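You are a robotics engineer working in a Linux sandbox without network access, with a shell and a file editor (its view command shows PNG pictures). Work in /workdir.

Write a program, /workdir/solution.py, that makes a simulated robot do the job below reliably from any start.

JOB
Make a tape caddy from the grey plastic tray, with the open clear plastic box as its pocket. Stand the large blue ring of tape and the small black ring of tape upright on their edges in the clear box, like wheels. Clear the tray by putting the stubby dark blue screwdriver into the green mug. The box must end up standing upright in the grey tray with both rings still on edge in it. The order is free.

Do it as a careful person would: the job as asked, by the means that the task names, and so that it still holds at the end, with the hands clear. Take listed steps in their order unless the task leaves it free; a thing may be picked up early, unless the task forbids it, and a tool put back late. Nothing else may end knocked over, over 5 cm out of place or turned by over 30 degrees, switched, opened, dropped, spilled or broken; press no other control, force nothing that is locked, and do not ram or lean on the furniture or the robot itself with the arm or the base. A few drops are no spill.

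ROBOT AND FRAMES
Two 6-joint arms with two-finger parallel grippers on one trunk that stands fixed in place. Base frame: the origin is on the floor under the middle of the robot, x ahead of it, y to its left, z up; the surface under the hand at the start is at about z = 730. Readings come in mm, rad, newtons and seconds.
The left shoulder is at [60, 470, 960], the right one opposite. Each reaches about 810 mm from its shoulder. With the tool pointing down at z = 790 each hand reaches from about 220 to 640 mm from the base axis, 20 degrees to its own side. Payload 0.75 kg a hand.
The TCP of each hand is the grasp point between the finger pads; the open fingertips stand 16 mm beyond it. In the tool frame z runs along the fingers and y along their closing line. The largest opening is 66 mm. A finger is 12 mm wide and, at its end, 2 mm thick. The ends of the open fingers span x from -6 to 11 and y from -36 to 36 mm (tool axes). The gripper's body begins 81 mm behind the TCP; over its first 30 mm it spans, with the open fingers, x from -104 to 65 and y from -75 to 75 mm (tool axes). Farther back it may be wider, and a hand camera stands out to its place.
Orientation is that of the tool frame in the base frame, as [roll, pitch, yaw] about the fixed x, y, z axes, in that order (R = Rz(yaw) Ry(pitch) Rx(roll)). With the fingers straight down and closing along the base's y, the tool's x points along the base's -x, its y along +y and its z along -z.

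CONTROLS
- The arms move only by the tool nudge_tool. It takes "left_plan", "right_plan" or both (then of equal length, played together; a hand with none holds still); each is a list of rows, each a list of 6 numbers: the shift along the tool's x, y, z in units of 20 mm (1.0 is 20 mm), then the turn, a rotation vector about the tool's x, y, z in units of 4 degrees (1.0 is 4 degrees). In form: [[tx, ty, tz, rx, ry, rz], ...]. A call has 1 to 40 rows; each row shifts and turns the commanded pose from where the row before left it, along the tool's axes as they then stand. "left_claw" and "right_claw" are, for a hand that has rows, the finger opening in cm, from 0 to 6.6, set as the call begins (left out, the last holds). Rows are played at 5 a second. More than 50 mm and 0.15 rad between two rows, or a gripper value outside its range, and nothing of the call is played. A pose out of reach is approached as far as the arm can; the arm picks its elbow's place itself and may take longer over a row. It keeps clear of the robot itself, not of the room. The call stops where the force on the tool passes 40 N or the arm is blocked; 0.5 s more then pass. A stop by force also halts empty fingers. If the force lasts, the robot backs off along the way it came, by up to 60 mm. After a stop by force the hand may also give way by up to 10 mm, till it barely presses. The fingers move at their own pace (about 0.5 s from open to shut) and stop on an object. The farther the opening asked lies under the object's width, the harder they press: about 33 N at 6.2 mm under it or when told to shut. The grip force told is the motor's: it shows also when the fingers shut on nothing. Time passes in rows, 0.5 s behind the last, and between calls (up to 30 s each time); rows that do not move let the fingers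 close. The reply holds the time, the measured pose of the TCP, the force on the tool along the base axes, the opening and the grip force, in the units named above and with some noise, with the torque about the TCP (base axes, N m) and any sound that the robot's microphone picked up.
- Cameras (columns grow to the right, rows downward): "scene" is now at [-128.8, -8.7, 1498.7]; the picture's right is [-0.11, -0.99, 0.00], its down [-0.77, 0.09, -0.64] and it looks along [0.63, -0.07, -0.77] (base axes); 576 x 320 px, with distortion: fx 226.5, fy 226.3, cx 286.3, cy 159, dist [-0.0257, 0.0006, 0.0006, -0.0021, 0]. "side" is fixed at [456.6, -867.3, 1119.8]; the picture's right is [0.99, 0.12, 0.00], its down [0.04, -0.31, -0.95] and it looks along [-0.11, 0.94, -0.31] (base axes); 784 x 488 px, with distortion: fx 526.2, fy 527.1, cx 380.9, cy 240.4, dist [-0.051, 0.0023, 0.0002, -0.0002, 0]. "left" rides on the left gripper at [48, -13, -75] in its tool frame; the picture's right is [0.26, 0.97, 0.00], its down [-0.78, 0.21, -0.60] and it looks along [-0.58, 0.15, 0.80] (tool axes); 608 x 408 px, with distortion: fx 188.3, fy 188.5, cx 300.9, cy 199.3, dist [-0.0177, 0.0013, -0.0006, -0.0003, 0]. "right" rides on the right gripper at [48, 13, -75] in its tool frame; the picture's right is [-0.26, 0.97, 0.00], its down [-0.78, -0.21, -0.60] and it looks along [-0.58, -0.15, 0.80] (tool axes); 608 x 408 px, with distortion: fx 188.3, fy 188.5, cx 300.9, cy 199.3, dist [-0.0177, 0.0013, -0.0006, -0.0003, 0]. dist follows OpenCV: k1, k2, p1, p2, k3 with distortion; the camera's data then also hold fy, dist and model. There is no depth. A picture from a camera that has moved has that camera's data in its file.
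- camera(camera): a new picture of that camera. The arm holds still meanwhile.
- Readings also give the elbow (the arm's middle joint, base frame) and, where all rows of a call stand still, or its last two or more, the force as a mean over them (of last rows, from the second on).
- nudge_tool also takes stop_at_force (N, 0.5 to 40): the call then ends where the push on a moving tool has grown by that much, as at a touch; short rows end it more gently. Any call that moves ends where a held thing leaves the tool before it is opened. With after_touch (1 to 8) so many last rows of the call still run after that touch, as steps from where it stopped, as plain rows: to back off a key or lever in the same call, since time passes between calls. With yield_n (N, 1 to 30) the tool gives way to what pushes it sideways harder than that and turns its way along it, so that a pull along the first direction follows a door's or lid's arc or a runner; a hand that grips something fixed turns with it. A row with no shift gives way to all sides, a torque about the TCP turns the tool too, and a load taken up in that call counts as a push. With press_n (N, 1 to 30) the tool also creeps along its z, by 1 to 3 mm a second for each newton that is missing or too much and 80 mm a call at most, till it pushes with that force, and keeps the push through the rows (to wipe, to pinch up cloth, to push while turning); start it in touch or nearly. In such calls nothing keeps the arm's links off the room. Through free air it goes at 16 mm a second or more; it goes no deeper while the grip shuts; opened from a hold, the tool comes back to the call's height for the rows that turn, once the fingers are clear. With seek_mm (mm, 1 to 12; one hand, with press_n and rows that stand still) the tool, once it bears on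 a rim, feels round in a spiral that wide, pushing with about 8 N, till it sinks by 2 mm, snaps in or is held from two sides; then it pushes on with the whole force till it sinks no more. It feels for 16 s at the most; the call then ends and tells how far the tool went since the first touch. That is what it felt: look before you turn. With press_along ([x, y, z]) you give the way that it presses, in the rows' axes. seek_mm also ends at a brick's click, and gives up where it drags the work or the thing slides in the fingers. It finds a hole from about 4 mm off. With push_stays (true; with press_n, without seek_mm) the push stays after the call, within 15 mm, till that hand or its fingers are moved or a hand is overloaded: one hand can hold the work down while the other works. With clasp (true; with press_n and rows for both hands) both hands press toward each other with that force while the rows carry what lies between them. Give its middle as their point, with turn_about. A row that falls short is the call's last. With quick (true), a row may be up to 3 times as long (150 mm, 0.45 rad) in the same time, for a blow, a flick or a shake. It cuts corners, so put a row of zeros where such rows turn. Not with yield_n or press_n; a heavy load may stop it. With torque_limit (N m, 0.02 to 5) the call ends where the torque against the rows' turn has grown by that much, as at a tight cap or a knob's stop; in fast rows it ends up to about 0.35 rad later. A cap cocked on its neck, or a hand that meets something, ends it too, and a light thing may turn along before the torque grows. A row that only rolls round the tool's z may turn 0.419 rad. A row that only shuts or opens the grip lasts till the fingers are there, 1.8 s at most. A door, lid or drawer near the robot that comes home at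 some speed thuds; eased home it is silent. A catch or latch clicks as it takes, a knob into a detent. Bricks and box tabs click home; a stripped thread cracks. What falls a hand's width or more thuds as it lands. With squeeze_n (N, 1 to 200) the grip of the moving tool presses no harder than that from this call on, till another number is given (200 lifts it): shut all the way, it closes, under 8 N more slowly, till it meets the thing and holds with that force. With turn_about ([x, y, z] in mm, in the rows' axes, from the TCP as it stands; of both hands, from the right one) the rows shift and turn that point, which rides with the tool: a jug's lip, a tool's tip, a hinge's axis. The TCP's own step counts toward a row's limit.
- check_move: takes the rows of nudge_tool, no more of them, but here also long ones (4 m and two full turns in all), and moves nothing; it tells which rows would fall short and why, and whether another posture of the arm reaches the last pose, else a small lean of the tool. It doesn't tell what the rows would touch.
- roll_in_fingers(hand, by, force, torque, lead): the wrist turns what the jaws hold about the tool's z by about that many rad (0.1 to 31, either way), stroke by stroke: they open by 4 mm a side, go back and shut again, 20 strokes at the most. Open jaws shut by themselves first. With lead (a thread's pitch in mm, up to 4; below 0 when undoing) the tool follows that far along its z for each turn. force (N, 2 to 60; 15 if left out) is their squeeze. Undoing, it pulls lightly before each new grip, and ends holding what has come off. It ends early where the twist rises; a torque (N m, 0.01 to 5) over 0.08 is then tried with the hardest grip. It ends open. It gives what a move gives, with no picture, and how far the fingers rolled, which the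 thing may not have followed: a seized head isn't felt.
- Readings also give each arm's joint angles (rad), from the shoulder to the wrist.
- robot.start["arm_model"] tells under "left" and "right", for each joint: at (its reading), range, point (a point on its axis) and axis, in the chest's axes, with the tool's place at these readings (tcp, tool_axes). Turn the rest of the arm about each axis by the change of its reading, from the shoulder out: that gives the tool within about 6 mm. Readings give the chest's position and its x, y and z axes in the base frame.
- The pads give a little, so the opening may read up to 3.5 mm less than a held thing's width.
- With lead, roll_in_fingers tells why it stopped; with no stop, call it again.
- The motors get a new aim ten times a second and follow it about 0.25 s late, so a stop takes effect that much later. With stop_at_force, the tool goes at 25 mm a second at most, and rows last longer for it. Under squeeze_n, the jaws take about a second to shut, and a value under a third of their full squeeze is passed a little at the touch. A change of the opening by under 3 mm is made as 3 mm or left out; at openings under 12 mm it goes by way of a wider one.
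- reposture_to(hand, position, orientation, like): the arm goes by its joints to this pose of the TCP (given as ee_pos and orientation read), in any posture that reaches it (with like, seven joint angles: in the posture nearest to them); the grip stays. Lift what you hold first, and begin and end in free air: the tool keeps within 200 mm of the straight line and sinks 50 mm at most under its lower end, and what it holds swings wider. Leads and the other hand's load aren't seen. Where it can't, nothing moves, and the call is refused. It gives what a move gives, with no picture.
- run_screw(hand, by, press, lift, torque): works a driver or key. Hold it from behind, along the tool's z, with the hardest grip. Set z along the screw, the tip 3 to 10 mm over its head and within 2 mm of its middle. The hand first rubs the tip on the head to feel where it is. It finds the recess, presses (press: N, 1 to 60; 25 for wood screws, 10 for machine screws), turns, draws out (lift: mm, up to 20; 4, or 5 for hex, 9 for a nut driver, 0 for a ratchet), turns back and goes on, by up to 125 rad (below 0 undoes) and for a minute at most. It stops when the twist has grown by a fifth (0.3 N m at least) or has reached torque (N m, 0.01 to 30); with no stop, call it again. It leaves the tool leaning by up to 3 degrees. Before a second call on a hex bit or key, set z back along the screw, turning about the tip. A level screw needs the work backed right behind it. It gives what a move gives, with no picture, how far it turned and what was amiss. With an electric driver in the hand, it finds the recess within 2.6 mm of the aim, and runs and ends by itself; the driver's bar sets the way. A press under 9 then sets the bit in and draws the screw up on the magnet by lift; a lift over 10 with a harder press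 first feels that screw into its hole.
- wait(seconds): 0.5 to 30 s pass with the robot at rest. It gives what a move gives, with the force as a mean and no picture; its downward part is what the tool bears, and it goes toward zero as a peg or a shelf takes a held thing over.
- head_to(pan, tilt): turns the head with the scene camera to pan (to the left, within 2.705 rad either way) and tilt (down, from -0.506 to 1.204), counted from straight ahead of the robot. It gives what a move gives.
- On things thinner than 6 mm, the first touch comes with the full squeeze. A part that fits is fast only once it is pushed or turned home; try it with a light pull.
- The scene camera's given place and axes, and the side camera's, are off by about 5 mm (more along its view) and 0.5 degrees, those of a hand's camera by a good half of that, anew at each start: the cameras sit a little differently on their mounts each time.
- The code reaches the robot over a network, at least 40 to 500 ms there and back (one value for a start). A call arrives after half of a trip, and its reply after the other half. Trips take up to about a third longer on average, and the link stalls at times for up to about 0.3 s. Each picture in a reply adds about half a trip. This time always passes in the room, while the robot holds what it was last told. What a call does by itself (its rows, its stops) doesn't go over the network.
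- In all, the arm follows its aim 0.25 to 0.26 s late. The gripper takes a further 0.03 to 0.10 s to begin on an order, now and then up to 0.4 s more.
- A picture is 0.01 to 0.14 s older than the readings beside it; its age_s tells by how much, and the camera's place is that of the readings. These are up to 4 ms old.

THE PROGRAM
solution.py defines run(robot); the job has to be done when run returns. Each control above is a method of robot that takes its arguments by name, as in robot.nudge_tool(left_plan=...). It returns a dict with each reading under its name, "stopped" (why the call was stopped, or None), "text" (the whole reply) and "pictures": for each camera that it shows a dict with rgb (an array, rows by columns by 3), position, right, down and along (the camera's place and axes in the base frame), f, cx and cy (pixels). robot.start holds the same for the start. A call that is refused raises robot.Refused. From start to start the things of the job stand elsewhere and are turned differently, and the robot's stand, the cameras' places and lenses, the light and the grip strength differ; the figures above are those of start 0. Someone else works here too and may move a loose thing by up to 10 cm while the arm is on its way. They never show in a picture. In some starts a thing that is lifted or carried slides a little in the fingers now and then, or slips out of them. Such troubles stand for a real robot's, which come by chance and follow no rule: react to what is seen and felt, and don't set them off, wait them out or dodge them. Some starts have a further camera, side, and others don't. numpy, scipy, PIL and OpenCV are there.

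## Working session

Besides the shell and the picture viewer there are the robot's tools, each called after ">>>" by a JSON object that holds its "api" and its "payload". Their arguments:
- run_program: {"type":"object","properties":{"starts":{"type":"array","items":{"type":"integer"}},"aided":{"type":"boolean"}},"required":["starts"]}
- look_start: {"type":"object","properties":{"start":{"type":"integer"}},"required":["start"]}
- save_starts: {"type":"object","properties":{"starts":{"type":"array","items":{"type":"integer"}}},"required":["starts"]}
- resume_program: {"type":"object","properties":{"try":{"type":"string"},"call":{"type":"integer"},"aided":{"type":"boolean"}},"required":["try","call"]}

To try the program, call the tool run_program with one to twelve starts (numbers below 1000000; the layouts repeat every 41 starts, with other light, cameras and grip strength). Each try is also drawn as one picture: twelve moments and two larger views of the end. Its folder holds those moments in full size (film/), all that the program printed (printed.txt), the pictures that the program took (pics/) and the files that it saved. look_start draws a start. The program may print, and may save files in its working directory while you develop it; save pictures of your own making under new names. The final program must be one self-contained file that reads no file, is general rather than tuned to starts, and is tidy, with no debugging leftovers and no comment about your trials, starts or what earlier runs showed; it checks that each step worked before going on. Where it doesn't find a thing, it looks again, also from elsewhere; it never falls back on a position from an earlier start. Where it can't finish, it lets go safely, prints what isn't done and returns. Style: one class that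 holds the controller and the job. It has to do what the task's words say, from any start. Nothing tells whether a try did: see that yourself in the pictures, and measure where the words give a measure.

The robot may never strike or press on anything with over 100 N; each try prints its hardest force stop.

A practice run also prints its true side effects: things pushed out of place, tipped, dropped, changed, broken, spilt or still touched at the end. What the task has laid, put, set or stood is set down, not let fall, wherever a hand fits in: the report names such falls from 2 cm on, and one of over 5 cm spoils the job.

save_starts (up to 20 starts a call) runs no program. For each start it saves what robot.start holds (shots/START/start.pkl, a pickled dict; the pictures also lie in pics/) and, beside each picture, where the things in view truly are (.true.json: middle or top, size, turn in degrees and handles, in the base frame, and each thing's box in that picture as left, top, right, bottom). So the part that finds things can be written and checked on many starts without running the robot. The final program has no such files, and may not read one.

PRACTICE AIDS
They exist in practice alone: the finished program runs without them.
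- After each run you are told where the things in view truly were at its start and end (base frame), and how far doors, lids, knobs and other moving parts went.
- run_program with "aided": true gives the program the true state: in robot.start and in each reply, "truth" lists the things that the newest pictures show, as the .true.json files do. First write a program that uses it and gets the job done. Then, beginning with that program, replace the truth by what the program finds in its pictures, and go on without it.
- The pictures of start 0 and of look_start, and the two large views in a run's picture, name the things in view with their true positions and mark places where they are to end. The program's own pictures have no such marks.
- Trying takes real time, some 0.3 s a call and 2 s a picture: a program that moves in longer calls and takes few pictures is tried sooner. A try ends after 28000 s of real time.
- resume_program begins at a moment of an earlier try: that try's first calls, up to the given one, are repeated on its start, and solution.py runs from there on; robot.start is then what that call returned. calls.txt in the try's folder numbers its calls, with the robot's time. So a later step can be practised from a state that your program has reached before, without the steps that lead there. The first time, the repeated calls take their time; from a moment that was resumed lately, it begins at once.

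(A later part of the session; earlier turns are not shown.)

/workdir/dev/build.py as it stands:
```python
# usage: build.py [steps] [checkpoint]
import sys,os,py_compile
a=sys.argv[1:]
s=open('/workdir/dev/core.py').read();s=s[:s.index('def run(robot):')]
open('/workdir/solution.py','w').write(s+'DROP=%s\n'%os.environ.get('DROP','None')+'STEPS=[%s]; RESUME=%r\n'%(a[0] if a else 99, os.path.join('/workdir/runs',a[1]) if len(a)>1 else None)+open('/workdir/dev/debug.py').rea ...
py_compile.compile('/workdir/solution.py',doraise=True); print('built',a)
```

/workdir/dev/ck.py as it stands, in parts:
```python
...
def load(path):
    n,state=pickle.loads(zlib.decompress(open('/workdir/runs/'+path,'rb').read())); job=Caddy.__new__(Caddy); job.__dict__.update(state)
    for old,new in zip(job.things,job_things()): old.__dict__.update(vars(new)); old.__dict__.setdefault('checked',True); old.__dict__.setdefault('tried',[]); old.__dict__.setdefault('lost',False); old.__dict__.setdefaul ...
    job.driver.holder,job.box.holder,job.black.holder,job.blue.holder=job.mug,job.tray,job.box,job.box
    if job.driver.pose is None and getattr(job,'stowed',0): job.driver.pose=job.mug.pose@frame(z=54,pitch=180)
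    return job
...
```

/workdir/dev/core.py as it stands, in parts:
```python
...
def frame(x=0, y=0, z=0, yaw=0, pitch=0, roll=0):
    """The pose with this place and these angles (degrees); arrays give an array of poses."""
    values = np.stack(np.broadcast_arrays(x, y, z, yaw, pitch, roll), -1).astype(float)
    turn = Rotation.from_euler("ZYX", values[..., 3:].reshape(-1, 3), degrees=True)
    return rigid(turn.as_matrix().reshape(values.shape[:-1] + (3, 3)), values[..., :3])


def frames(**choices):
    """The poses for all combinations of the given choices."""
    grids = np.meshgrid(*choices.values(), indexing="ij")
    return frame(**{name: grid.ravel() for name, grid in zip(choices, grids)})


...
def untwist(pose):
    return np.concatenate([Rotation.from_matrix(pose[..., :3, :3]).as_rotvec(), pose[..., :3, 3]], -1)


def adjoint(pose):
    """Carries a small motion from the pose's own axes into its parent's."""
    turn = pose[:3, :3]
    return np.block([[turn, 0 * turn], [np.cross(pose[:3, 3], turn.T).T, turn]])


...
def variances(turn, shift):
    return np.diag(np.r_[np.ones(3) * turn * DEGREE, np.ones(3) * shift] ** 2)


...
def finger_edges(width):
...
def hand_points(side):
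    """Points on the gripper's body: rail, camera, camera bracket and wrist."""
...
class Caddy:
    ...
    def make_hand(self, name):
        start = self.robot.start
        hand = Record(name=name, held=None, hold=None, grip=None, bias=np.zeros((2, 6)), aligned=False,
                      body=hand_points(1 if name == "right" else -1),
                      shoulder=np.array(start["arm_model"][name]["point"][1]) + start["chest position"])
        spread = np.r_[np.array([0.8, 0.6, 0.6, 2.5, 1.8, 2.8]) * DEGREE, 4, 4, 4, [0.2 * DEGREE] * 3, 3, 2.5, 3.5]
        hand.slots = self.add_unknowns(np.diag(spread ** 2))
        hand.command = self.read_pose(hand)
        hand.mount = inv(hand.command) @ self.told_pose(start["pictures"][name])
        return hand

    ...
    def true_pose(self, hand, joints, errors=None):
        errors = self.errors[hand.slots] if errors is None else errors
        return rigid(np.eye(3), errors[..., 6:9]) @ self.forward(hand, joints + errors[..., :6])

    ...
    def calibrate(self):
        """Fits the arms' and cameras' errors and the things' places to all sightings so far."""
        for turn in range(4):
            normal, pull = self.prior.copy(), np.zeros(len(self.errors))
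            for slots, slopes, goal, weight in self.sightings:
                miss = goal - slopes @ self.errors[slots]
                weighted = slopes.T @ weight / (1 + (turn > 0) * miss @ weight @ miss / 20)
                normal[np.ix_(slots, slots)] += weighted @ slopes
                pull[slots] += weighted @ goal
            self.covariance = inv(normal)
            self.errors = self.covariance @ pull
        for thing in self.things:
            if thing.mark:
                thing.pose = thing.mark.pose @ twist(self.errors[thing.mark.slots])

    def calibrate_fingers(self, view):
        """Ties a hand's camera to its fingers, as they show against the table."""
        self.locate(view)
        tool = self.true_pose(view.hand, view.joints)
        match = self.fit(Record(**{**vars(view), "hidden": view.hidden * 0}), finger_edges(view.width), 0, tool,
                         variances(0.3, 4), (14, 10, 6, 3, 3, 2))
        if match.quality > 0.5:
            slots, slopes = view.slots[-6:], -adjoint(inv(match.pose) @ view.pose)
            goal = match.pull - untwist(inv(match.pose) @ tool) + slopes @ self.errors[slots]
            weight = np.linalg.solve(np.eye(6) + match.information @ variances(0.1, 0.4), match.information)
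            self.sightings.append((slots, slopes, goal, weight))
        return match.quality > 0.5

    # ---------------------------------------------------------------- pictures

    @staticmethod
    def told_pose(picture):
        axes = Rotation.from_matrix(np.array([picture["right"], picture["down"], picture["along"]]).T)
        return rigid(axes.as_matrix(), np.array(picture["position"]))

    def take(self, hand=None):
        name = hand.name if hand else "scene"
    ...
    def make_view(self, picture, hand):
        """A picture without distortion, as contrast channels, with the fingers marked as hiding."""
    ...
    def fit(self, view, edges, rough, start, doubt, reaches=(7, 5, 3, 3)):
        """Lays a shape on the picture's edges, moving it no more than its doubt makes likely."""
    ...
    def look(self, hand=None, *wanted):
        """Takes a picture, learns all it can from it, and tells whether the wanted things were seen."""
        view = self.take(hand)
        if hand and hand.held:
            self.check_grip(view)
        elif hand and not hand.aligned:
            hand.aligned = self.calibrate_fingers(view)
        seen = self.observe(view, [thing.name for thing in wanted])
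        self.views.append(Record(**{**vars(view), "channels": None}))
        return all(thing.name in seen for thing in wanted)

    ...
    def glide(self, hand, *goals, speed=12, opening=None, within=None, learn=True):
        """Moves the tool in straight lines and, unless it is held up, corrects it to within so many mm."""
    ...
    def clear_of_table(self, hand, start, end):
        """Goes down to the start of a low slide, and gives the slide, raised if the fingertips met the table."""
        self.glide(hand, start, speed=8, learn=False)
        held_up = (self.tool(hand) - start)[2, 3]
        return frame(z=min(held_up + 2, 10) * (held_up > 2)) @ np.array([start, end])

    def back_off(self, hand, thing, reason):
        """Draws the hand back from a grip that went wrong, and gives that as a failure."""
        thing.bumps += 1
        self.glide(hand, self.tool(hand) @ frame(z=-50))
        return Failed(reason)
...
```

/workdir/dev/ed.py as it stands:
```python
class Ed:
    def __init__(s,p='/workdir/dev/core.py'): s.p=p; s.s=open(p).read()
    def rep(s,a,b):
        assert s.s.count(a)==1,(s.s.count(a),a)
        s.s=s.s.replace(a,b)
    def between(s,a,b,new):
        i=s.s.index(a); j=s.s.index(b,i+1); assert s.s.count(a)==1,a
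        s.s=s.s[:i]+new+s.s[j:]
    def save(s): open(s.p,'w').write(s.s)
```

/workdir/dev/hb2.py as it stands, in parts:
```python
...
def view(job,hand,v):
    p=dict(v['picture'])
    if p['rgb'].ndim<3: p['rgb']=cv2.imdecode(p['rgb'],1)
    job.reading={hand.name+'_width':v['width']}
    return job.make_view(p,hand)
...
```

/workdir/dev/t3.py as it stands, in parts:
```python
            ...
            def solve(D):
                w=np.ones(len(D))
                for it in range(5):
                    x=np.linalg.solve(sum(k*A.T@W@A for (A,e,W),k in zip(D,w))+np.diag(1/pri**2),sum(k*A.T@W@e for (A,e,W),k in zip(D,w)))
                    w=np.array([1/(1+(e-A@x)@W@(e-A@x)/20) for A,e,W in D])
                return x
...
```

```bash
cd /workdir/dev; python3 - <<'E'
from ed import Ed
e=Ed('core.py')
e.rep('''bias=np.zeros((2, 6)), aligned=False,
                      body=''','''bias=np.zeros((2, 6)),
                      alignment=0.5, sightings=[], body=''')
e.rep('''            for slots, slopes, goal, weight in self.sightings:
''','''            for slots, slopes, goal, weight in self.sightings + self.right.sightings + self.left.sightings:
''')
e.between('''    def calibrate_fingers(self, view):''','''    # ---------------------------------------------------------------- pictures''','''    def calibrate_fingers(self, view):
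        """Ties a hand's camera to its open fingers, by the one picture in which they show best."""
        hand, whole = view.hand, Record(**{**vars(view), "hidden": view.hidden * 0})
        tool = self.true_pose(hand, view.joints)
        match = max((self.fit(whole, finger_edges(view.width), 0, start, variances(0.3, 4), (14, 10, 6, 3, 3, 2))
                     for start in tool @ frames(z=[0, -6, 6])), key=lambda match: match.quality)
        if match.quality > hand.alignment:
            slots, slopes = view.slots[-6:], -adjoint(inv(match.pose) @ view.pose)
            goal = match.pull - untwist(inv(match.pose) @ tool) + slopes @ self.errors[slots]
            weight = np.linalg.solve(np.eye(6) + match.information @ variances(0.1, 0.4), match.information)
            hand.alignment, hand.sightings = match.quality, [(slots, slopes, goal, weight)]

''')
e.rep('''        elif hand and not hand.aligned:
            hand.aligned = self.calibrate_fingers(view)
''','''        elif hand and hand.alignment < 0.75 and view.width > 64:
            self.calibrate_fingers(view)
''')
e.rep('''        held_up = (self.tool(hand) - start)[2, 3]
        return frame(z=min(held_up + 2, 10) * (held_up > 2)) @ np.array([start, end])
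''','''        held_up = (self.tool(hand) - start)[2, 3]
        if held_up < 2:
            return [start, end]
        slide = frame(z=min(held_up + 2, 10)) @ np.array([start, end])
        self.glide(hand, slide[0] @ frame(z=-26), within=1.5)
        return slide
''')
e.save()
E
grep -n "aligned" core.py debug.py; sed -n 255,266p core.py; awk 'length>120' core.py; grep -n "glide\|STEP\|PLAN\|FAIL" ../runs/047_start128/log.txt | sed -n 1,60p
```

```text
    def make_hand(self, name):
        start = self.robot.start
        hand = Record(name=name, held=None, hold=None, grip=None, bias=np.zeros((2, 6)),
                      alignment=0.5, sightings=[], body=hand_points(1 if name == "right" else -1),
                      shoulder=np.array(start["arm_model"][name]["point"][1]) + start["chest position"])
        spread = np.r_[np.array([0.8, 0.6, 0.6, 2.5, 1.8, 2.8]) * DEGREE, 4, 4, 4, [0.2 * DEGREE] * 3, 3, 2.5, 3.5]
        hand.slots = self.add_unknowns(np.diag(spread ** 2))
        hand.command = self.read_pose(hand)
        hand.mount = inv(hand.command) @ self.told_pose(start["pictures"][name])
        return hand

    def read_pose(self, hand):
24: 22   glide r [ 629.5 -267.   918.2] az62 tilt30 xz0.5 err [ 0.3 -0.1  3.9] [-0.2  0.1 -0.4] n1 F [-1.7  0.7 -8.2] w 66.0
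37: 31 STEP screwdriver
38: 31 PLAN screwdriver right table hold 1 cost 3.34 [ 624.5 -196.4  756. ] az0 tilt25 xz0.4 cpu 25
42: 35   glide r [ 608.1 -196.8  792.2] az-0 tilt25 xz0.4 err [-1.  -1.3 -0.8] [-0.  -0.1  0. ] n2 F [-17.  -12.2   4. ] w 66.0
45: 37   glide r [ 614.8 -197.3  779.5] az0 tilt25 xz0.4 err [ 0.4  0.4 -0.4] [ 0.1 -0.1  0.2] n1 F [-9.1 -5.7  4.5] w 36.0
46: 38   glide r [ 625.8 -197.2  756. ] az0 tilt25 xz0.4 err [2.4 1.4 4.5] [0.3 0.7 0.2] n1 F [-20.1 -11.5   8.3] w 36.0
48: 40   glide r [ 629.2 -196.8  795.4] az1 tilt26 xz0.4 err [-1.4 -0.6  0.5] [-0.  -0.2  0.2] n1 F [14.2 10.2 -6.9] w 5.3
54: 44   glide r [ 370.4 -107.3  767.3] az-78 tilt18 xz0.3 err [-1.5 -0.8 -1.7] [-0.2  0.5 -0.1] n1 F [ -9.5 -12.2   4.9] w 5.3
55: 45   glide r [ 370.4 -107.3  759.3] az-78 tilt18 xz0.3 err [ 0.5 -0.8 -0.5] [-0.1  0.1  0. ] n1 F [-11.2 -14.8   5.9] w 5.3
58: 48   glide r [ 371.9 -107.2  813.9] az-78 tilt18 xz0.3 err [ 0.6 -0.  -0.9] [ 0.  -0.2 -0.2] n1 F [-0.9 -1.7 -8.1] w 16.1
59: 49   glide r [370.  -98.1 862.4] az-78 tilt18 xz0.3 err [-0.5  1.4  1.6] [-0.2  0.  -0.1] n1 F [-1.2 -3.8 -8.7] w 66.0
62: 50 STEP screwdriver
63: 50 PLAN screwdriver left final hold 1 cost 3.82 [ 372.7 -106.7  751.4] az-82 tilt31 xz0.5 cpu 30
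68: 54   glide l [373.9 -85.3 785.5] az-84 tilt31 xz0.5 err [-0.5  1.   0.2] [-0.1 -0.  -0. ] n1 F [-12.1  18.5   4.5] w 66.0
71: 56   glide l [374.8 -92.7 773.5] az-85 tilt31 xz0.5 err [-0.2 -0.  -0.4] [ 0.1 -0.3  0.1] n1 F [-11.7  19.5   4.6] w 36.0
72: 57   glide l [ 376.  -106.3  751.4] az-85 tilt31 xz0.5 err [-0.5  0.   0.1] [ 0.  -0.2 -0.1] n1 F [-12.9  19.5   6. ] w 36.0
74: 59   glide l [ 375.4 -106.5  786.2] az-85 tilt31 xz0.5 err [-1.8  0.5  2.2] [-0.2  0.   0. ] n1 F [ 16.6 -25.5  -9.7] w 5.0
89: 68   glide l [585.2 264.2 901.4] az44 tilt43 xz-0.7 err [-0.2 -1.5  1.5] [ 0.5  0.3 -0.4] n1 F [ 1.2 -2.4  3.7] w 5.0
90: 69   glide l [585.2 264.2 866.4] az44 tilt43 xz-0.7 err [2.2 0.  1.2] [-0.1 -0.3 -0.1] n1 F [ 2.8 -2.1  4.4] w 5.0
91: 70   glide l [585.2 264.2 831.4] az44 tilt43 xz-0.7 err [ 1.7 -0.5  2.7] [-0.1 -0.1  0. ] n1 F [ 1.6 -2.1  4.6] w 5.0
92: 71   glide l [585.2 264.2 819.4] az44 tilt43 xz-0.7 err [-0.4  0.1 -0.8] [ 0.1 -0.2  0.1] n1 F [-3.1  2.8  4.3] w 5.0
95: 74   glide l [585.  264.2 873.6] az44 tilt43 xz-0.7 err [-0.6 -0.3 -1.1] [-0.2  0.2 -0.2] n1 F [ 0.5 -0.1 -8.9] w 16.1
96: 75   glide l [570.1 250.  915.5] az44 tilt43 xz-0.7 err [-0.2 -0.9  0.1] [ 0.2  0.1 -0. ] n1 F [ 2.1  0.  -8. ] w 66.0
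99: 76 STEP box
100: 76 PLAN box right final hold 0 cost 1.18 [ 444.5 -319.4  780.8] az133 tilt28 xz0.4 cpu 33
105: 80   glide r [ 454.5 -331.7  816.2] az133 tilt28 xz0.4 err [ 1.1 -1.1  0.7] [-0.3 -0.3  0.4] n1 F [5.2 0.7 5.2] w 66.0
108: 83   glide r [ 449.5 -326.4  803.8] az133 tilt28 xz0.4 err [-0.2  0.3 -1.5] [-0.2 -0.   0.2] n2 F [ 5.  -1.2  5.1] w 36.0
109: 84   glide r [ 441.3 -317.5  780.8] az133 tilt28 xz0.4 err [0.4 0.9 0.4] [0.1 0.2 0.2] n1 F [ 4.4 -0.8  4.7] w 36.0
111: 86   glide r [ 441.3 -316.4  815.6] az133 tilt28 xz0.4 err [-1.4 -0.8  1.2] [ 0.2 -0.4 -0.3] n1 F [-0.7 -1.3 -9.6] w 2.8
122: 93   glide r [ 646.4 -222.9  827.7] az8 tilt29 xz0.5 err [-0.7 -0.2  1.2] [-0.1 -0.1  0.1] n1 F [-18.8 -10.1   2.4] w 2.8
123: 94   glide r [ 646.4 -222.9  807.7] az8 tilt29 xz0.5 err [-1.6  0.2 -0.9] [-0. -0. -0.] n1 F [2.6 1.3 4.5] w 2.8
124: 95   glide r [ 646.4 -222.9  795.7] az8 tilt29 xz0.5 err [-1.4  1.  -2. ] [-0.  -0.5 -0.1] n1 F [-18.5  -9.7   3.9] w 2.8
125: 96   glide r [ 646.4 -222.9  785.7] az8 tilt29 xz0.5 err [1.8 2.3 5.7] [0.5 0.6 0.4] n1 F [ 0.2 -0.1  6.8] w 2.8
128: 99   glide r [ 648.  -222.4  841.8] az8 tilt30 xz0.5 err [-0.3  1.5  2.3] [ 0.5 -0.2  0.1] n1 F [-1.9 -0.3 -8.7] w 23.6
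129:100   glide r [ 633.3 -224.5  887.9] az8 tilt30 xz0.5 err [1.7 0.  4.3] [-0.1  0.5  0.1] n1 F [20.2  9.9 -4.3] w 66.0
132:101 STEP black ring
133:101 PLAN black ring right table hold 2 cost 2.42 [ 577.6 -444.   748. ] az-72 tilt34 xz0.6 cpu 42
137:105   glide r [ 565.4 -396.7  780.1] az-72 tilt34 xz0.6 err [-0.2 -0.5 -1.8] [ 0.1 -0.3 -0. ] n2 F [-15.9  -7.5   4.4] w 66.0
140:107   glide r [ 567.7 -404.4  768.5] az-72 tilt34 xz0.6 err [0.8 0.7 0.2] [ 0.3 -0.   0.1] n1 F [-10.2  -2.6   5.8] w 66.0
141:108   glide r [ 572.2 -418.2  747. ] az-72 tilt34 xz0.6 err [1.8 6.3 7.2] [0.7 0.2 0.2] n1 F [-24.4  -2.9  17.5] w 65.7
142:109   glide r [ 580.8 -444.8  757.2] az-72 tilt34 xz0.6 err [4.4 1.8 5.9] [0.9 0.2 0.8] n1 F [-1.2  1.6 -2.2] w 66.0
143:110   glide r [ 575.8 -416.5  804.4] az-70 tilt34 xz0.6 err [0.5 0.3 0.3] [-0.2  0.1  0.4] n1 F [15.2  4.1 -9.3] w 66.0
144:110 FAILED something is in the way of the black ring
145:111   glide r [ 576.2 -416.2  864.7] az-71 tilt34 xz0.6 err [2.2 2.9 3.7] [ 0.9 -0.1  0.3] n1 F [-0.9 -1.1 -8.9] w 66.0
146:111 STEP black ring
150:113 PLAN black ring right table hold 2 cost 2.77 [ 584.1 -457.1  748. ] az72 tilt34 xz0.6 cpu 48
154:118   glide r [ 569.7 -502.6  780.1] az72 tilt34 xz0.6 err [ 1.6 -0.7  1. ] [-0.3 -0.  -0.2] n2 F [18.8 -4.7 -7.3] w 66.0
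157:120   glide r [ 572.1 -494.7  768.5] az72 tilt34 xz0.6 err [-0.4 -0.4 -0.1] [ 0.1  0.  -0.2] n1 F [-6.2  0.3  4.9] w 66.0
158:121   glide r [ 576.6 -480.9  747. ] az72 tilt34 xz0.6 err [ 0.1 -4.5  7.2] [-0.4  0.1 -0.2] n1 F [-22.4  -1.9  17.2] w 64.5
159:122   glide r [ 585.3 -454.2  757.2] az72 tilt34 xz0.6 err [-0.1  1.6 -0.4] [0.1 0.2 0.2] n1 F [-16.2   0.8   6.5] w 66.0
161:124   glide r [ 586.5 -453.   791.7] az72 tilt34 xz0.6 err [-0.5  0.3 -2.7] [ 0.1 -0.  -0.2] n1 F [ 16.3  -2.9 -10.1] w 60.1
167:129   glide r [ 573.9 -445.9  773. ] az-62 tilt56 xz-0.8 err [-0.2  0.4 -0.7] [-0.  0.  0.] n1 F [-14.1  -4.5   7.8] w 60.1
168:130   glide r [ 573.9 -445.9  765. ] az-62 tilt56 xz-0.8 err [2.8 0.2 6.7] [-0.5 -0.6  0.4] n1 F [-13.3  -4.1  12.3] w 60.1
171:133   glide r [ 574.8 -446.1  820.3] az-62 tilt56 xz-0.8 err [-1.5  0.4  0.3] [0.5 0.3 0.4] n1 F [15.4  6.  -9.4] w 66.0
172:134   glide r [ 563.2 -424.2  857.3] az-62 tilt56 xz-0.8 err [-1.6  0.9 -0.6] [ 0.   0.2 -0. ] n1 F [12.5  5.  -8.9] w 66.0
175:136   glide r [ 561.9 -423.6  915.7] az-62 tilt55 xz-0.8 err [-0.2  1.1  1.2] [-0.3  0.2  0.1] n1 F [-2.8 -2.1 -7.4] w 66.0
176:136 STEP black ring
177:136 PLAN black ring right final hold 0 cost 3.25 [ 577.2 -464.5  790.9] az-151 tilt0 xz-0.0 cpu 53
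181:140   glide r [ 573.3 -458.   830.9] az-77 tilt0 xz-0.0 err [-0.6 -0.1 -0.9] [-0.1 -0.1 -0.1] n2 F [-12.6  -0.9   3.7] w 66.0
184:142   glide r [ 573.3 -457.4  816.9] az-77 tilt0 xz-0.0 err [ 0.2 -0.5  0.7] [-0.1 -0.2  0. ] n1 F [ 5.4 -1.3  5.6] w 66.0
```

```bash
cd /workdir/dev; python3 - <<'E'
from ed import Ed
e=Ed('core.py')
e.rep('''        hand = Record(name=name, held=None, hold=None, grip=None, bias=np.zeros((2, 6)),
                      alignment=0.5, sightings=[], body=hand_points(1 if name == "right" else -1),
''','''        hand = Record(name=name, held=None, hold=None, grip=None, bias=np.zeros((2, 6)), alignment=0.5, sightings=[],
                      body=hand_points(1 if name == "right" else -1),
''')
e.save()
E
awk 'length>120' core.py; cp core.py bak/core_048.py; python3 build.py; python3 - <<'E'
import sys,pickle,cv2,numpy as np
sys.path.insert(0,'/workdir/dev')
from core import *
from types import SimpleNamespace as NS
L=pickle.load(open('/workdir/runs/047_start128/log.pkl','rb'))
job=Caddy(NS(start=L[0][2]))
for n,(name,kw,r) in enumerate(L[:34]):
    if name=='camera':
        p=dict(r['pictures'][kw['camera']]); p['rgb']=cv2.imdecode(p['rgb'],1); job.reading=L[n-1][2]
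        h={'scene':None,'left':job.left,'right':job.right}[kw['camera']]
        job.take=lambda hand=None:job.make_view(p,hand)
        job.look(h,*(job.things if h is None else []))
        print(n,kw['camera'],round(job.right.alignment,2),round(job.left.alignment,2),job.errors[job.right.slots][-3:].round(1))
E
```

```text
built []
6 scene 0.5 0.5 [0. 0. 0.]
8 left 0.5 0.8 [0. 0. 0.]
10 left 0.5 0.8 [0. 0. 0.]
13 left 0.5 0.8 [0. 0. 0.]
15 left 0.5 0.8 [0. 0. 0.]
19 right 0.7 0.8 [ 0.2 -3.   2.9]
21 right 0.8 0.8 [ 2.4 -0.8 -4.5]
24 right 0.8 0.8 [ 2.4 -0.8 -4.4]
26 right 0.8 0.8 [ 2.4 -0.7 -4.4]
29 right 0.8 0.8 [ 2.6 -0.7 -4.4]
31 right 0.8 0.8 [ 2.6 -0.7 -4.4]
33 right 0.8 0.8 [ 2.6 -0.7 -4.4]
```

>>> {"api": "run_program", "payload": {"starts": [128,161,75,125], "aided": true}}

```text
start 128: the program ran to its end; ended at 455 s after 173 calls; force stops 0; side effects: none; picture: runs/048_start128/film.png
truly, at the start (base frame, mm): masking tape middle [364.0, 10.0, 742.0], turned -22.0 degrees; spares box top [411.0, -330.0, 734.0], turned 114.0 degrees; insulating tape middle [586.0, -450.0, 739.0], turned -86.0 degrees; stubby screwdriver middle [660.0, -200.0, 750.0], turned 180.0 degrees; mug middle [574.0, 236.0, 777.0], turned -94.0 degrees; spares box middle [411.0, -330.0, 760.0], turned 114.0 degrees; ball tray top [660.0, -200.0, 734.0], turned -90.0 degrees; lid middle [400.0, -500.0, 748.0], turned 180.0 degrees; sponge middle [595.0, 80.0, 746.0]
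truly, at the end (base frame, mm): masking tape middle [656.0, -208.0, 792.0], turned 176.0 degrees; spares box top [656.0, -194.0, 738.0], turned -7.0 degrees; insulating tape middle [654.0, -182.0, 769.0], turned -1.0 degrees; stubby screwdriver middle [581.0, 261.0, 784.0], turned 44.0 degrees; mug middle [574.0, 236.0, 777.0], turned -94.0 degrees; spares box middle [656.0, -194.0, 764.0], turned -7.0 degrees; ball tray top [660.0, -201.0, 734.0], turned -90.0 degrees; lid middle [400.0, -500.0, 748.0], turned 180.0 degrees
truly, parts that move: top pedestal drawer slides from 0 (shut) to 455 (open) mm: 0 at the start, 0 to 0 on the way, 0 at the end; space bar slides from 0 (shut) to 1 (open) mm: -0 at the start, -0 to -0 on the way, -0 at the end

start 161: the program ran to its end; ended at 543 s after 200 calls; force stops 0; side effects: none; picture: runs/048_start161/film.png
truly, at the start (base frame, mm): masking tape middle [405.0, -41.0, 742.0], turned -30.0 degrees; spares box top [403.0, -293.0, 734.0], turned -8.0 degrees; insulating tape middle [589.0, -448.0, 739.0], turned -157.0 degrees; stubby screwdriver middle [660.0, -200.0, 750.0], turned 180.0 degrees; mug middle [566.0, 226.0, 777.0], turned -22.0 degrees; spares box middle [403.0, -293.0, 760.0], turned -8.0 degrees; ball tray top [660.0, -200.0, 734.0], turned -90.0 degrees; sponge middle [595.0, 80.0, 746.0]; ball tube cap middle [710.0, 20.0, 868.0], turned 180.0 degrees; ball tube middle [710.0, 20.0, 797.0], turned 180.0 degrees; lid middle [400.0, -500.0, 748.0], turned 180.0 degrees
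truly, at the end (base frame, mm): masking tape middle [661.0, -201.0, 792.0], turned -11.0 degrees; spares box top [657.0, -191.0, 738.0], turned 171.0 degrees; insulating tape middle [656.0, -174.0, 768.0], turned -5.0 degrees; stubby screwdriver middle [556.0, 237.0, 784.0], turned 33.0 degrees; mug middle [566.0, 226.0, 777.0], turned -22.0 degrees; spares box middle [657.0, -191.0, 764.0], turned 171.0 degrees; ball tray top [660.0, -201.0, 734.0], turned -90.0 degrees; lid middle [400.0, -500.0, 748.0], turned 180.0 degrees
truly, parts that move: top pedestal drawer slides from 0 (shut) to 455 (open) mm: 0 at the start, 0 to 0 on the way, 0 at the end; space bar slides from 0 (shut) to 1 (open) mm: -0 at the start, -0 to -0 on the way, -0 at the end; middle pedestal drawer slides from 0 (shut) to 455 (open) mm: 0 at the start, 0 to 0 on the way, 0 at the end

start 75: the program ran to its end; ended at 506 s after 193 calls; force stops 0; side effects: none; picture: runs/048_start75/film.png
truly, at the start (base frame, mm): masking tape middle [498.0, -22.0, 742.0], turned 96.0 degrees; spares box top [396.0, -321.0, 734.0], turned -31.0 degrees; insulating tape middle [578.0, -406.0, 739.0], turned -101.0 degrees; stubby screwdriver middle [710.0, -250.0, 750.0], turned 180.0 degrees; mug middle [607.0, 231.0, 777.0], turned 157.0 degrees; spares box middle [396.0, -321.0, 760.0], turned -31.0 degrees; ball tray top [710.0, -250.0, 734.0], turned -90.0 degrees; sponge middle [645.0, 30.0, 746.0]; lid middle [450.0, -550.0, 748.0], turned 180.0 degrees; ball tube cap middle [760.0, -30.0, 868.0], turned 180.0 degrees
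truly, at the end (base frame, mm): masking tape middle [706.0, -262.0, 792.0], turned -10.0 degrees; spares box top [705.0, -245.0, 738.0], turned 170.0 degrees; insulating tape middle [715.0, -234.0, 769.0], turned 174.0 degrees; stubby screwdriver middle [633.0, 229.0, 784.0], turned 29.0 degrees; mug middle [607.0, 231.0, 777.0], turned 157.0 degrees; spares box middle [705.0, -245.0, 764.0], turned 170.0 degrees; ball tray top [710.0, -251.0, 734.0], turned -90.0 degrees; lid middle [450.0, -550.0, 748.0], turned 180.0 degrees
truly, parts that move: top pedestal drawer slides from 0 (shut) to 455 (open) mm: 0 at the start, 0 to 0 on the way, 0 at the end; middle pedestal drawer slides from 0 (shut) to 455 (open) mm: 0 at the start, 0 to 0 on the way, 0 at the end
something is in the way of the black ring

start 125: the program ran to its end; ended at 539 s after 221 calls; force stops 0; side effects: none; picture: runs/048_start125/film.png
truly, at the start (base frame, mm): masking tape middle [356.0, -128.0, 742.0], turned 95.0 degrees; spares box top [320.0, -395.0, 734.0], turned 18.0 degrees; insulating tape middle [496.0, -394.0, 739.0], turned 116.0 degrees; stubby screwdriver middle [610.0, -250.0, 750.0], turned -180.0 degrees; mug middle [548.0, 201.0, 777.0], turned 80.0 degrees; spares box middle [320.0, -395.0, 760.0], turned 18.0 degrees; ball tray top [610.0, -250.0, 734.0], turned -90.0 degrees; sponge middle [545.0, 30.0, 746.0]; ball tube cap middle [660.0, -30.0, 868.0], turned -180.0 degrees; lid middle [350.0, -550.0, 748.0], turned -180.0 degrees; ball tube middle [660.0, -30.0, 797.0], turned -180.0 degrees; usb stick middle [586.0, -425.0, 734.0], turned -110.0 degrees
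truly, at the end (base frame, mm): masking tape middle [619.0, -257.0, 792.0], turned 176.0 degrees; spares box top [611.0, -246.0, 738.0], turned 175.0 degrees; insulating tape middle [635.0, -230.0, 769.0], turned -4.0 degrees; stubby screwdriver middle [538.0, 186.0, 784.0], turned 154.0 degrees; mug middle [548.0, 201.0, 777.0], turned 80.0 degrees; spares box middle [611.0, -246.0, 764.0], turned 175.0 degrees; ball tray top [614.0, -253.0, 734.0], turned -88.0 degrees; lid middle [350.0, -550.0, 748.0], turned -180.0 degrees
the screwdriver has moved
the screwdriver slipped out of the fingers
there is no way to set the screwdriver down
there is no way to set the screwdriver down
```

```bash
cd /workdir/runs; grep -n -B14 -A10 "FAILED" 048_start75/log.txt | cut -c1-220; echo ======; grep -n "STEP\|PLAN\|FAILED\|HELD" 048_start125/log.txt | cut -c1-200
```

```text
130-105 look r ['box']  tra 0.96/0.8 [box?45 0.66/0.9] box* 0.66/0.9
131-105      est [ 711.2 -250.   734. ] z-axis -113.8 0.0 x-yaw -5.0 | true [707.0, -252.0, 764.0] 174.0 0 [734.0, 795.0]
132-105 STEP black ring
133-105 PLAN black ring right table hold 2 cost 2.59 [ 577.6 -401.6  748. ] az-60 tilt34 xz0.6 cpu 36
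134-106   travel r [ 551.  -355.6  826.7] az-60 tilt34 xz0.6 err [ 0.3  0.8 -0.7] q [ 26  50  73 -40  61 -70] rows 13 w 65.4
135-107 look r ['bla']  tra 0.72/0.4 bla* 1.00/1.0 box~ 0.55/0.4
136-107      est [ 581.5 -408.1  739.6] z-axis 150.2 0.0 x-yaw -13.4 | true [578.0, -406.0, 739.0] -101.0 0 [730.0, 749.0]
137-108   glide r [ 552.8 -358.5  780.1] az-60 tilt34 xz0.6 err [ 0.2 -0.2 -1.9] [ 0.3 -0.4  0.1] n1 F [-8.4 -3.1  4.4] w 65.4
138-109 look r ['bla']  bla* 0.99/1.0
139-109      est [ 581.3 -407.8  739.7] z-axis 145.9 0.0 x-yaw -18.6 | true [578.0, -406.0, 739.0] -101.0 0 [730.0, 749.0]
140-111   glide r [ 556.5 -365.   768.5] az-60 tilt34 xz0.6 err [ 0.2 -1.3 -0.4] [0.1 0.1 0.1] n2 F [-14.3  -7.1   4.9] w 65.4
141-112   glide r [ 563.8 -377.5  747. ] az-60 tilt34 xz0.6 err [0.9 3.7 1.3] [0.2 0.2 0.1] n1 F [-15.   -3.6  10. ] w 65.3
142-113   glide r [ 577.8 -401.8  748. ] az-60 tilt34 xz0.6 err [1.3 7.  0.6] [ 0.4  0.2 -0.5] n1 F [-14.5   0.7   8.4] w 65.4
143-114   glide r [ 564.7 -370.6  789.9] az-59 tilt34 xz0.6 err [0.4 0.9 1.2] [ 0.1  0.2 -0. ] n1 F [15.1  6.  -8.8] w 65.4
144:114 FAILED something is in the way of the black ring
145-115   glide r [ 565.1 -369.7  851. ] az-59 tilt34 xz0.6 err [0.7 0.9 1. ] [0.1 0.1 0.1] n1 F [ 0.1 -1.  -9. ] w 65.4
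146-115 STEP black ring
147-116   travel r [ 589.8 -456.2  923.2] az100 tilt15 xz-0.3 err [ 0.8  1.7 -1.4] q [  -3   53   43   14   88 -101] rows 12 w 65.4
148-117 look r ['bla']  tra~ 0.91/0.7 blu~ 0.79/1.0 bla 1.00/1.0 mug~ 0.76/1.0 box~ 0.83/0.4
149-117      est [ 583.3 -406.5  739.7] z-axis 125.0 0.1 x-yaw -20.3 | true [582.0, -407.0, 739.0] -96.0 0 [730.0, 749.0]
150-117 PLAN black ring right table hold 2 cost 3.28 [ 577.7 -402.4  748. ] az-36 tilt34 xz0.6 cpu 41
151-118   travel r [ 534.7 -371.2  826.7] az-36 tilt34 xz0.6 err [ 1.6 -1.8 -1.2] q [ 23  41  92 -50  40 -81] rows 16 w 65.4
152-119 look r ['bla']  tra 0.80/0.6 bla* 0.99/1.0 box~ 0.56/0.6
153-119      est [ 586.9 -407.4  739.6] z-axis -177.8 0.0 x-yaw -20.1 | true [582.0, -407.0, 739.0] -96.0 0 [730.0, 749.0]
154-120   glide r [ 540.6 -373.7  780.1] az-36 tilt34 xz0.6 err [-0.2 -1.8 -1.2] [-0.4 -0.1  0.2] n1 F [-11.   -3.8   5.7] w 65.4
======
36: 28 STEP screwdriver
37: 28 PLAN screwdriver right table hold 0 cost 2.52 [ 649.9 -238.5  757.2] az0 tilt36 xz-0.6 cpu 23
48: 37 look r []  HELD 0.72/0.6 n1 rot[-0.6 -5.2 -0.8] sh[-4.1 -0.2 -1.3] w33.9
51: 40 look r []  HELD 0.72/0.6 n1 rot[-0.2 -1.3 -0.7] sh[-0.8  0.4  0.1] w33.9 mug 0.47/0.4
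62: 48 STEP screwdriver
63: 48 PLAN screwdriver left final hold 1 cost 2.53 [340.   52.7 752. ] az59 tilt25 xz0.4 cpu 29
71: 53 FAILED the screwdriver has moved
73: 54 STEP screwdriver
74: 54 PLAN screwdriver left final hold 1 cost 3.00 [434.1  49.3 751.9] az26 tilt27 xz0.4 cpu 32
84: 62 PLACE FAILED the screwdriver slipped out of the fingers
85: 62 FAILED the screwdriver slipped out of the fingers
87: 63 STEP screwdriver
91: 66 PLAN screwdriver left final hold 1 cost 4.68 [439.6  48.  754.4] az35 tilt27 xz-0.4 cpu 34
102: 81 look l []  HELD 0.63/0.2 n43 rot[  0.2 -28.9   1.6] sh[-3.2 -0.1 -0.3] w5.2
104: 81 PLACE FAILED there is no way to set the screwdriver down
106: 83 look l []  HELD 0.63/0.2 n43 rot[  0.1 -26.1  -0.3] sh[-0.2  0.   7. ] w5.2
108: 83 PLACE FAILED there is no way to set the screwdriver down
110: 85 look l []  HELD 0.61/0.2 n43 rot[ 0.1  2.1 -0.3] sh[-0.4  0.1  0.4] w5.2
113: 88 look l []  HELD 0.88/0.2 n43 rot[-0.6 30.   0.3] sh[-5.9  0.8  3.8] w5.2
116: 90 look l []  HELD 0.87/0.2 n1 rot[-0.6  5.3  0.7] sh[-1.1  0.4 -0.5] w5.2
126: 97 STEP box
127: 97 PLAN box right final hold 0 cost 1.13 [ 325.9 -349.2  781.6] az-133 tilt21 xz0.3 cpu 43
139:107 look r []  HELD 0.61/0.4 n1 rot[-2.  -0.9  0.2] sh[ 1.9 -0.2 -0. ] w3.5
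142:110 look r ['tra']  HELD 0.66/0.5 n1 rot[ 0.4 -0.5  0.9] sh[ 0.3 -0.1 -0.4] w3.5 tra 0.81/0.5 mug~ 0.89/0.7
155:119 STEP black ring
156:119 PLAN black ring right table hold 2 cost 1.17 [ 507.  -378.8  748. ] az-48 tilt34 xz0.6 cpu 51
168:130 look r []  HELD 0.99/0.8 n1 rot[0.2 0.3 0.2] sh[ 3.5  0.1 -0.4] w59.1
171:133 look r []  HELD 1.00/0.8 n1 rot[-0.1  0.2 -0.1] sh[-0.1 -0.   0.2] w59.1
181:140 STEP black ring
182:140 PLAN black ring right final hold 0 cost 1.65 [ 492.6 -403.6  789.7] az30 tilt12 xz0.2 cpu 57
193:149 look r []  HELD 1.00/0.5 n1 rot[ 1.3 -0.9  1.1] sh[-0.5 -0.2  0.1] w18.5 blu 0.94/0.5
196:153 look r ['box']  HELD 1.00/0.5 n1 rot[-1.5  0.7 -0.9] sh[-0.2 -0.1 -0.3] w18.5 tra 0.95/0.6 blu 0.91/0.5 box 0.83/0.5
210:163 STEP blue ring
211:163 PLAN blue ring right final hold 1 cost 2.13 [ 357.8 -165.8  752.9] az168 tilt32 xz-0.5 cpu 60
222:172 look r []  HELD 0.79/0.6 n1 rot[ 0.9 -0.1  0.9] sh[ 1.   1.3 -2.4] w16.1 (scr 0.50/0.5)
225:175 look r ['box']  HELD 0.72/0.6 n43 rot[1.9 1.1 3.1] sh[-2.3 -0.2  2.2] w16.1 [box?45 0.00/0.0]
229:177 look r ['box']  HELD 0.88/0.6 n1 rot[ 0.8 -0.2 -0. ] sh[-0.2 -0.3  0.2] w16.1 tra 0.90/0.6 bla 1.00/1.0 [box?45 0.65/0.9] box 0.64/0.9
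233:179 look r ['box']  HELD 0.77/0.6 n43 rot[ 0.9 -6.7  2.6] sh[-2.7 -0.3  2.8] w15.4 [box?45 0.00/0.0]
248:190 STEP blue ring
252:192 STEP screwdriver
253:192 PLAN screwdriver left final hold 1 cost 2.19 [356.  119.8 751.4] az-123 tilt30 xz0.5 cpu 64
265:203 look l []  HELD 1.00/0.6 n1 rot[ -0.6 -26.5  -0.1] sh[ 1.5 -0.1  9.6] w5.2
268:205 look l ['mug']  HELD 0.87/0.6 n1 rot[ -0.2 -11.    0.4] sh[1.1 0.  3.5] w5.2 tra~ 0.77/0.6 blu~ 0.77/0.6 (bla 0.69/1.0) mug 0.86/0.9 box~ 0.58/0.5
281:214 STEP screwdriver
285:216 STEP black ring
```

```bash
cd /workdir; cp dev/core.py solution.py; python3 -m py_compile solution.py && python3 -m pyflakes solution.py 2>&1 | head; tail -5 solution.py; awk 'length>120' solution.py | wc -l
```

```text
python3.13: No module named pyflakes
        self.work()


def run(robot):
    Caddy(robot).run()
0
```

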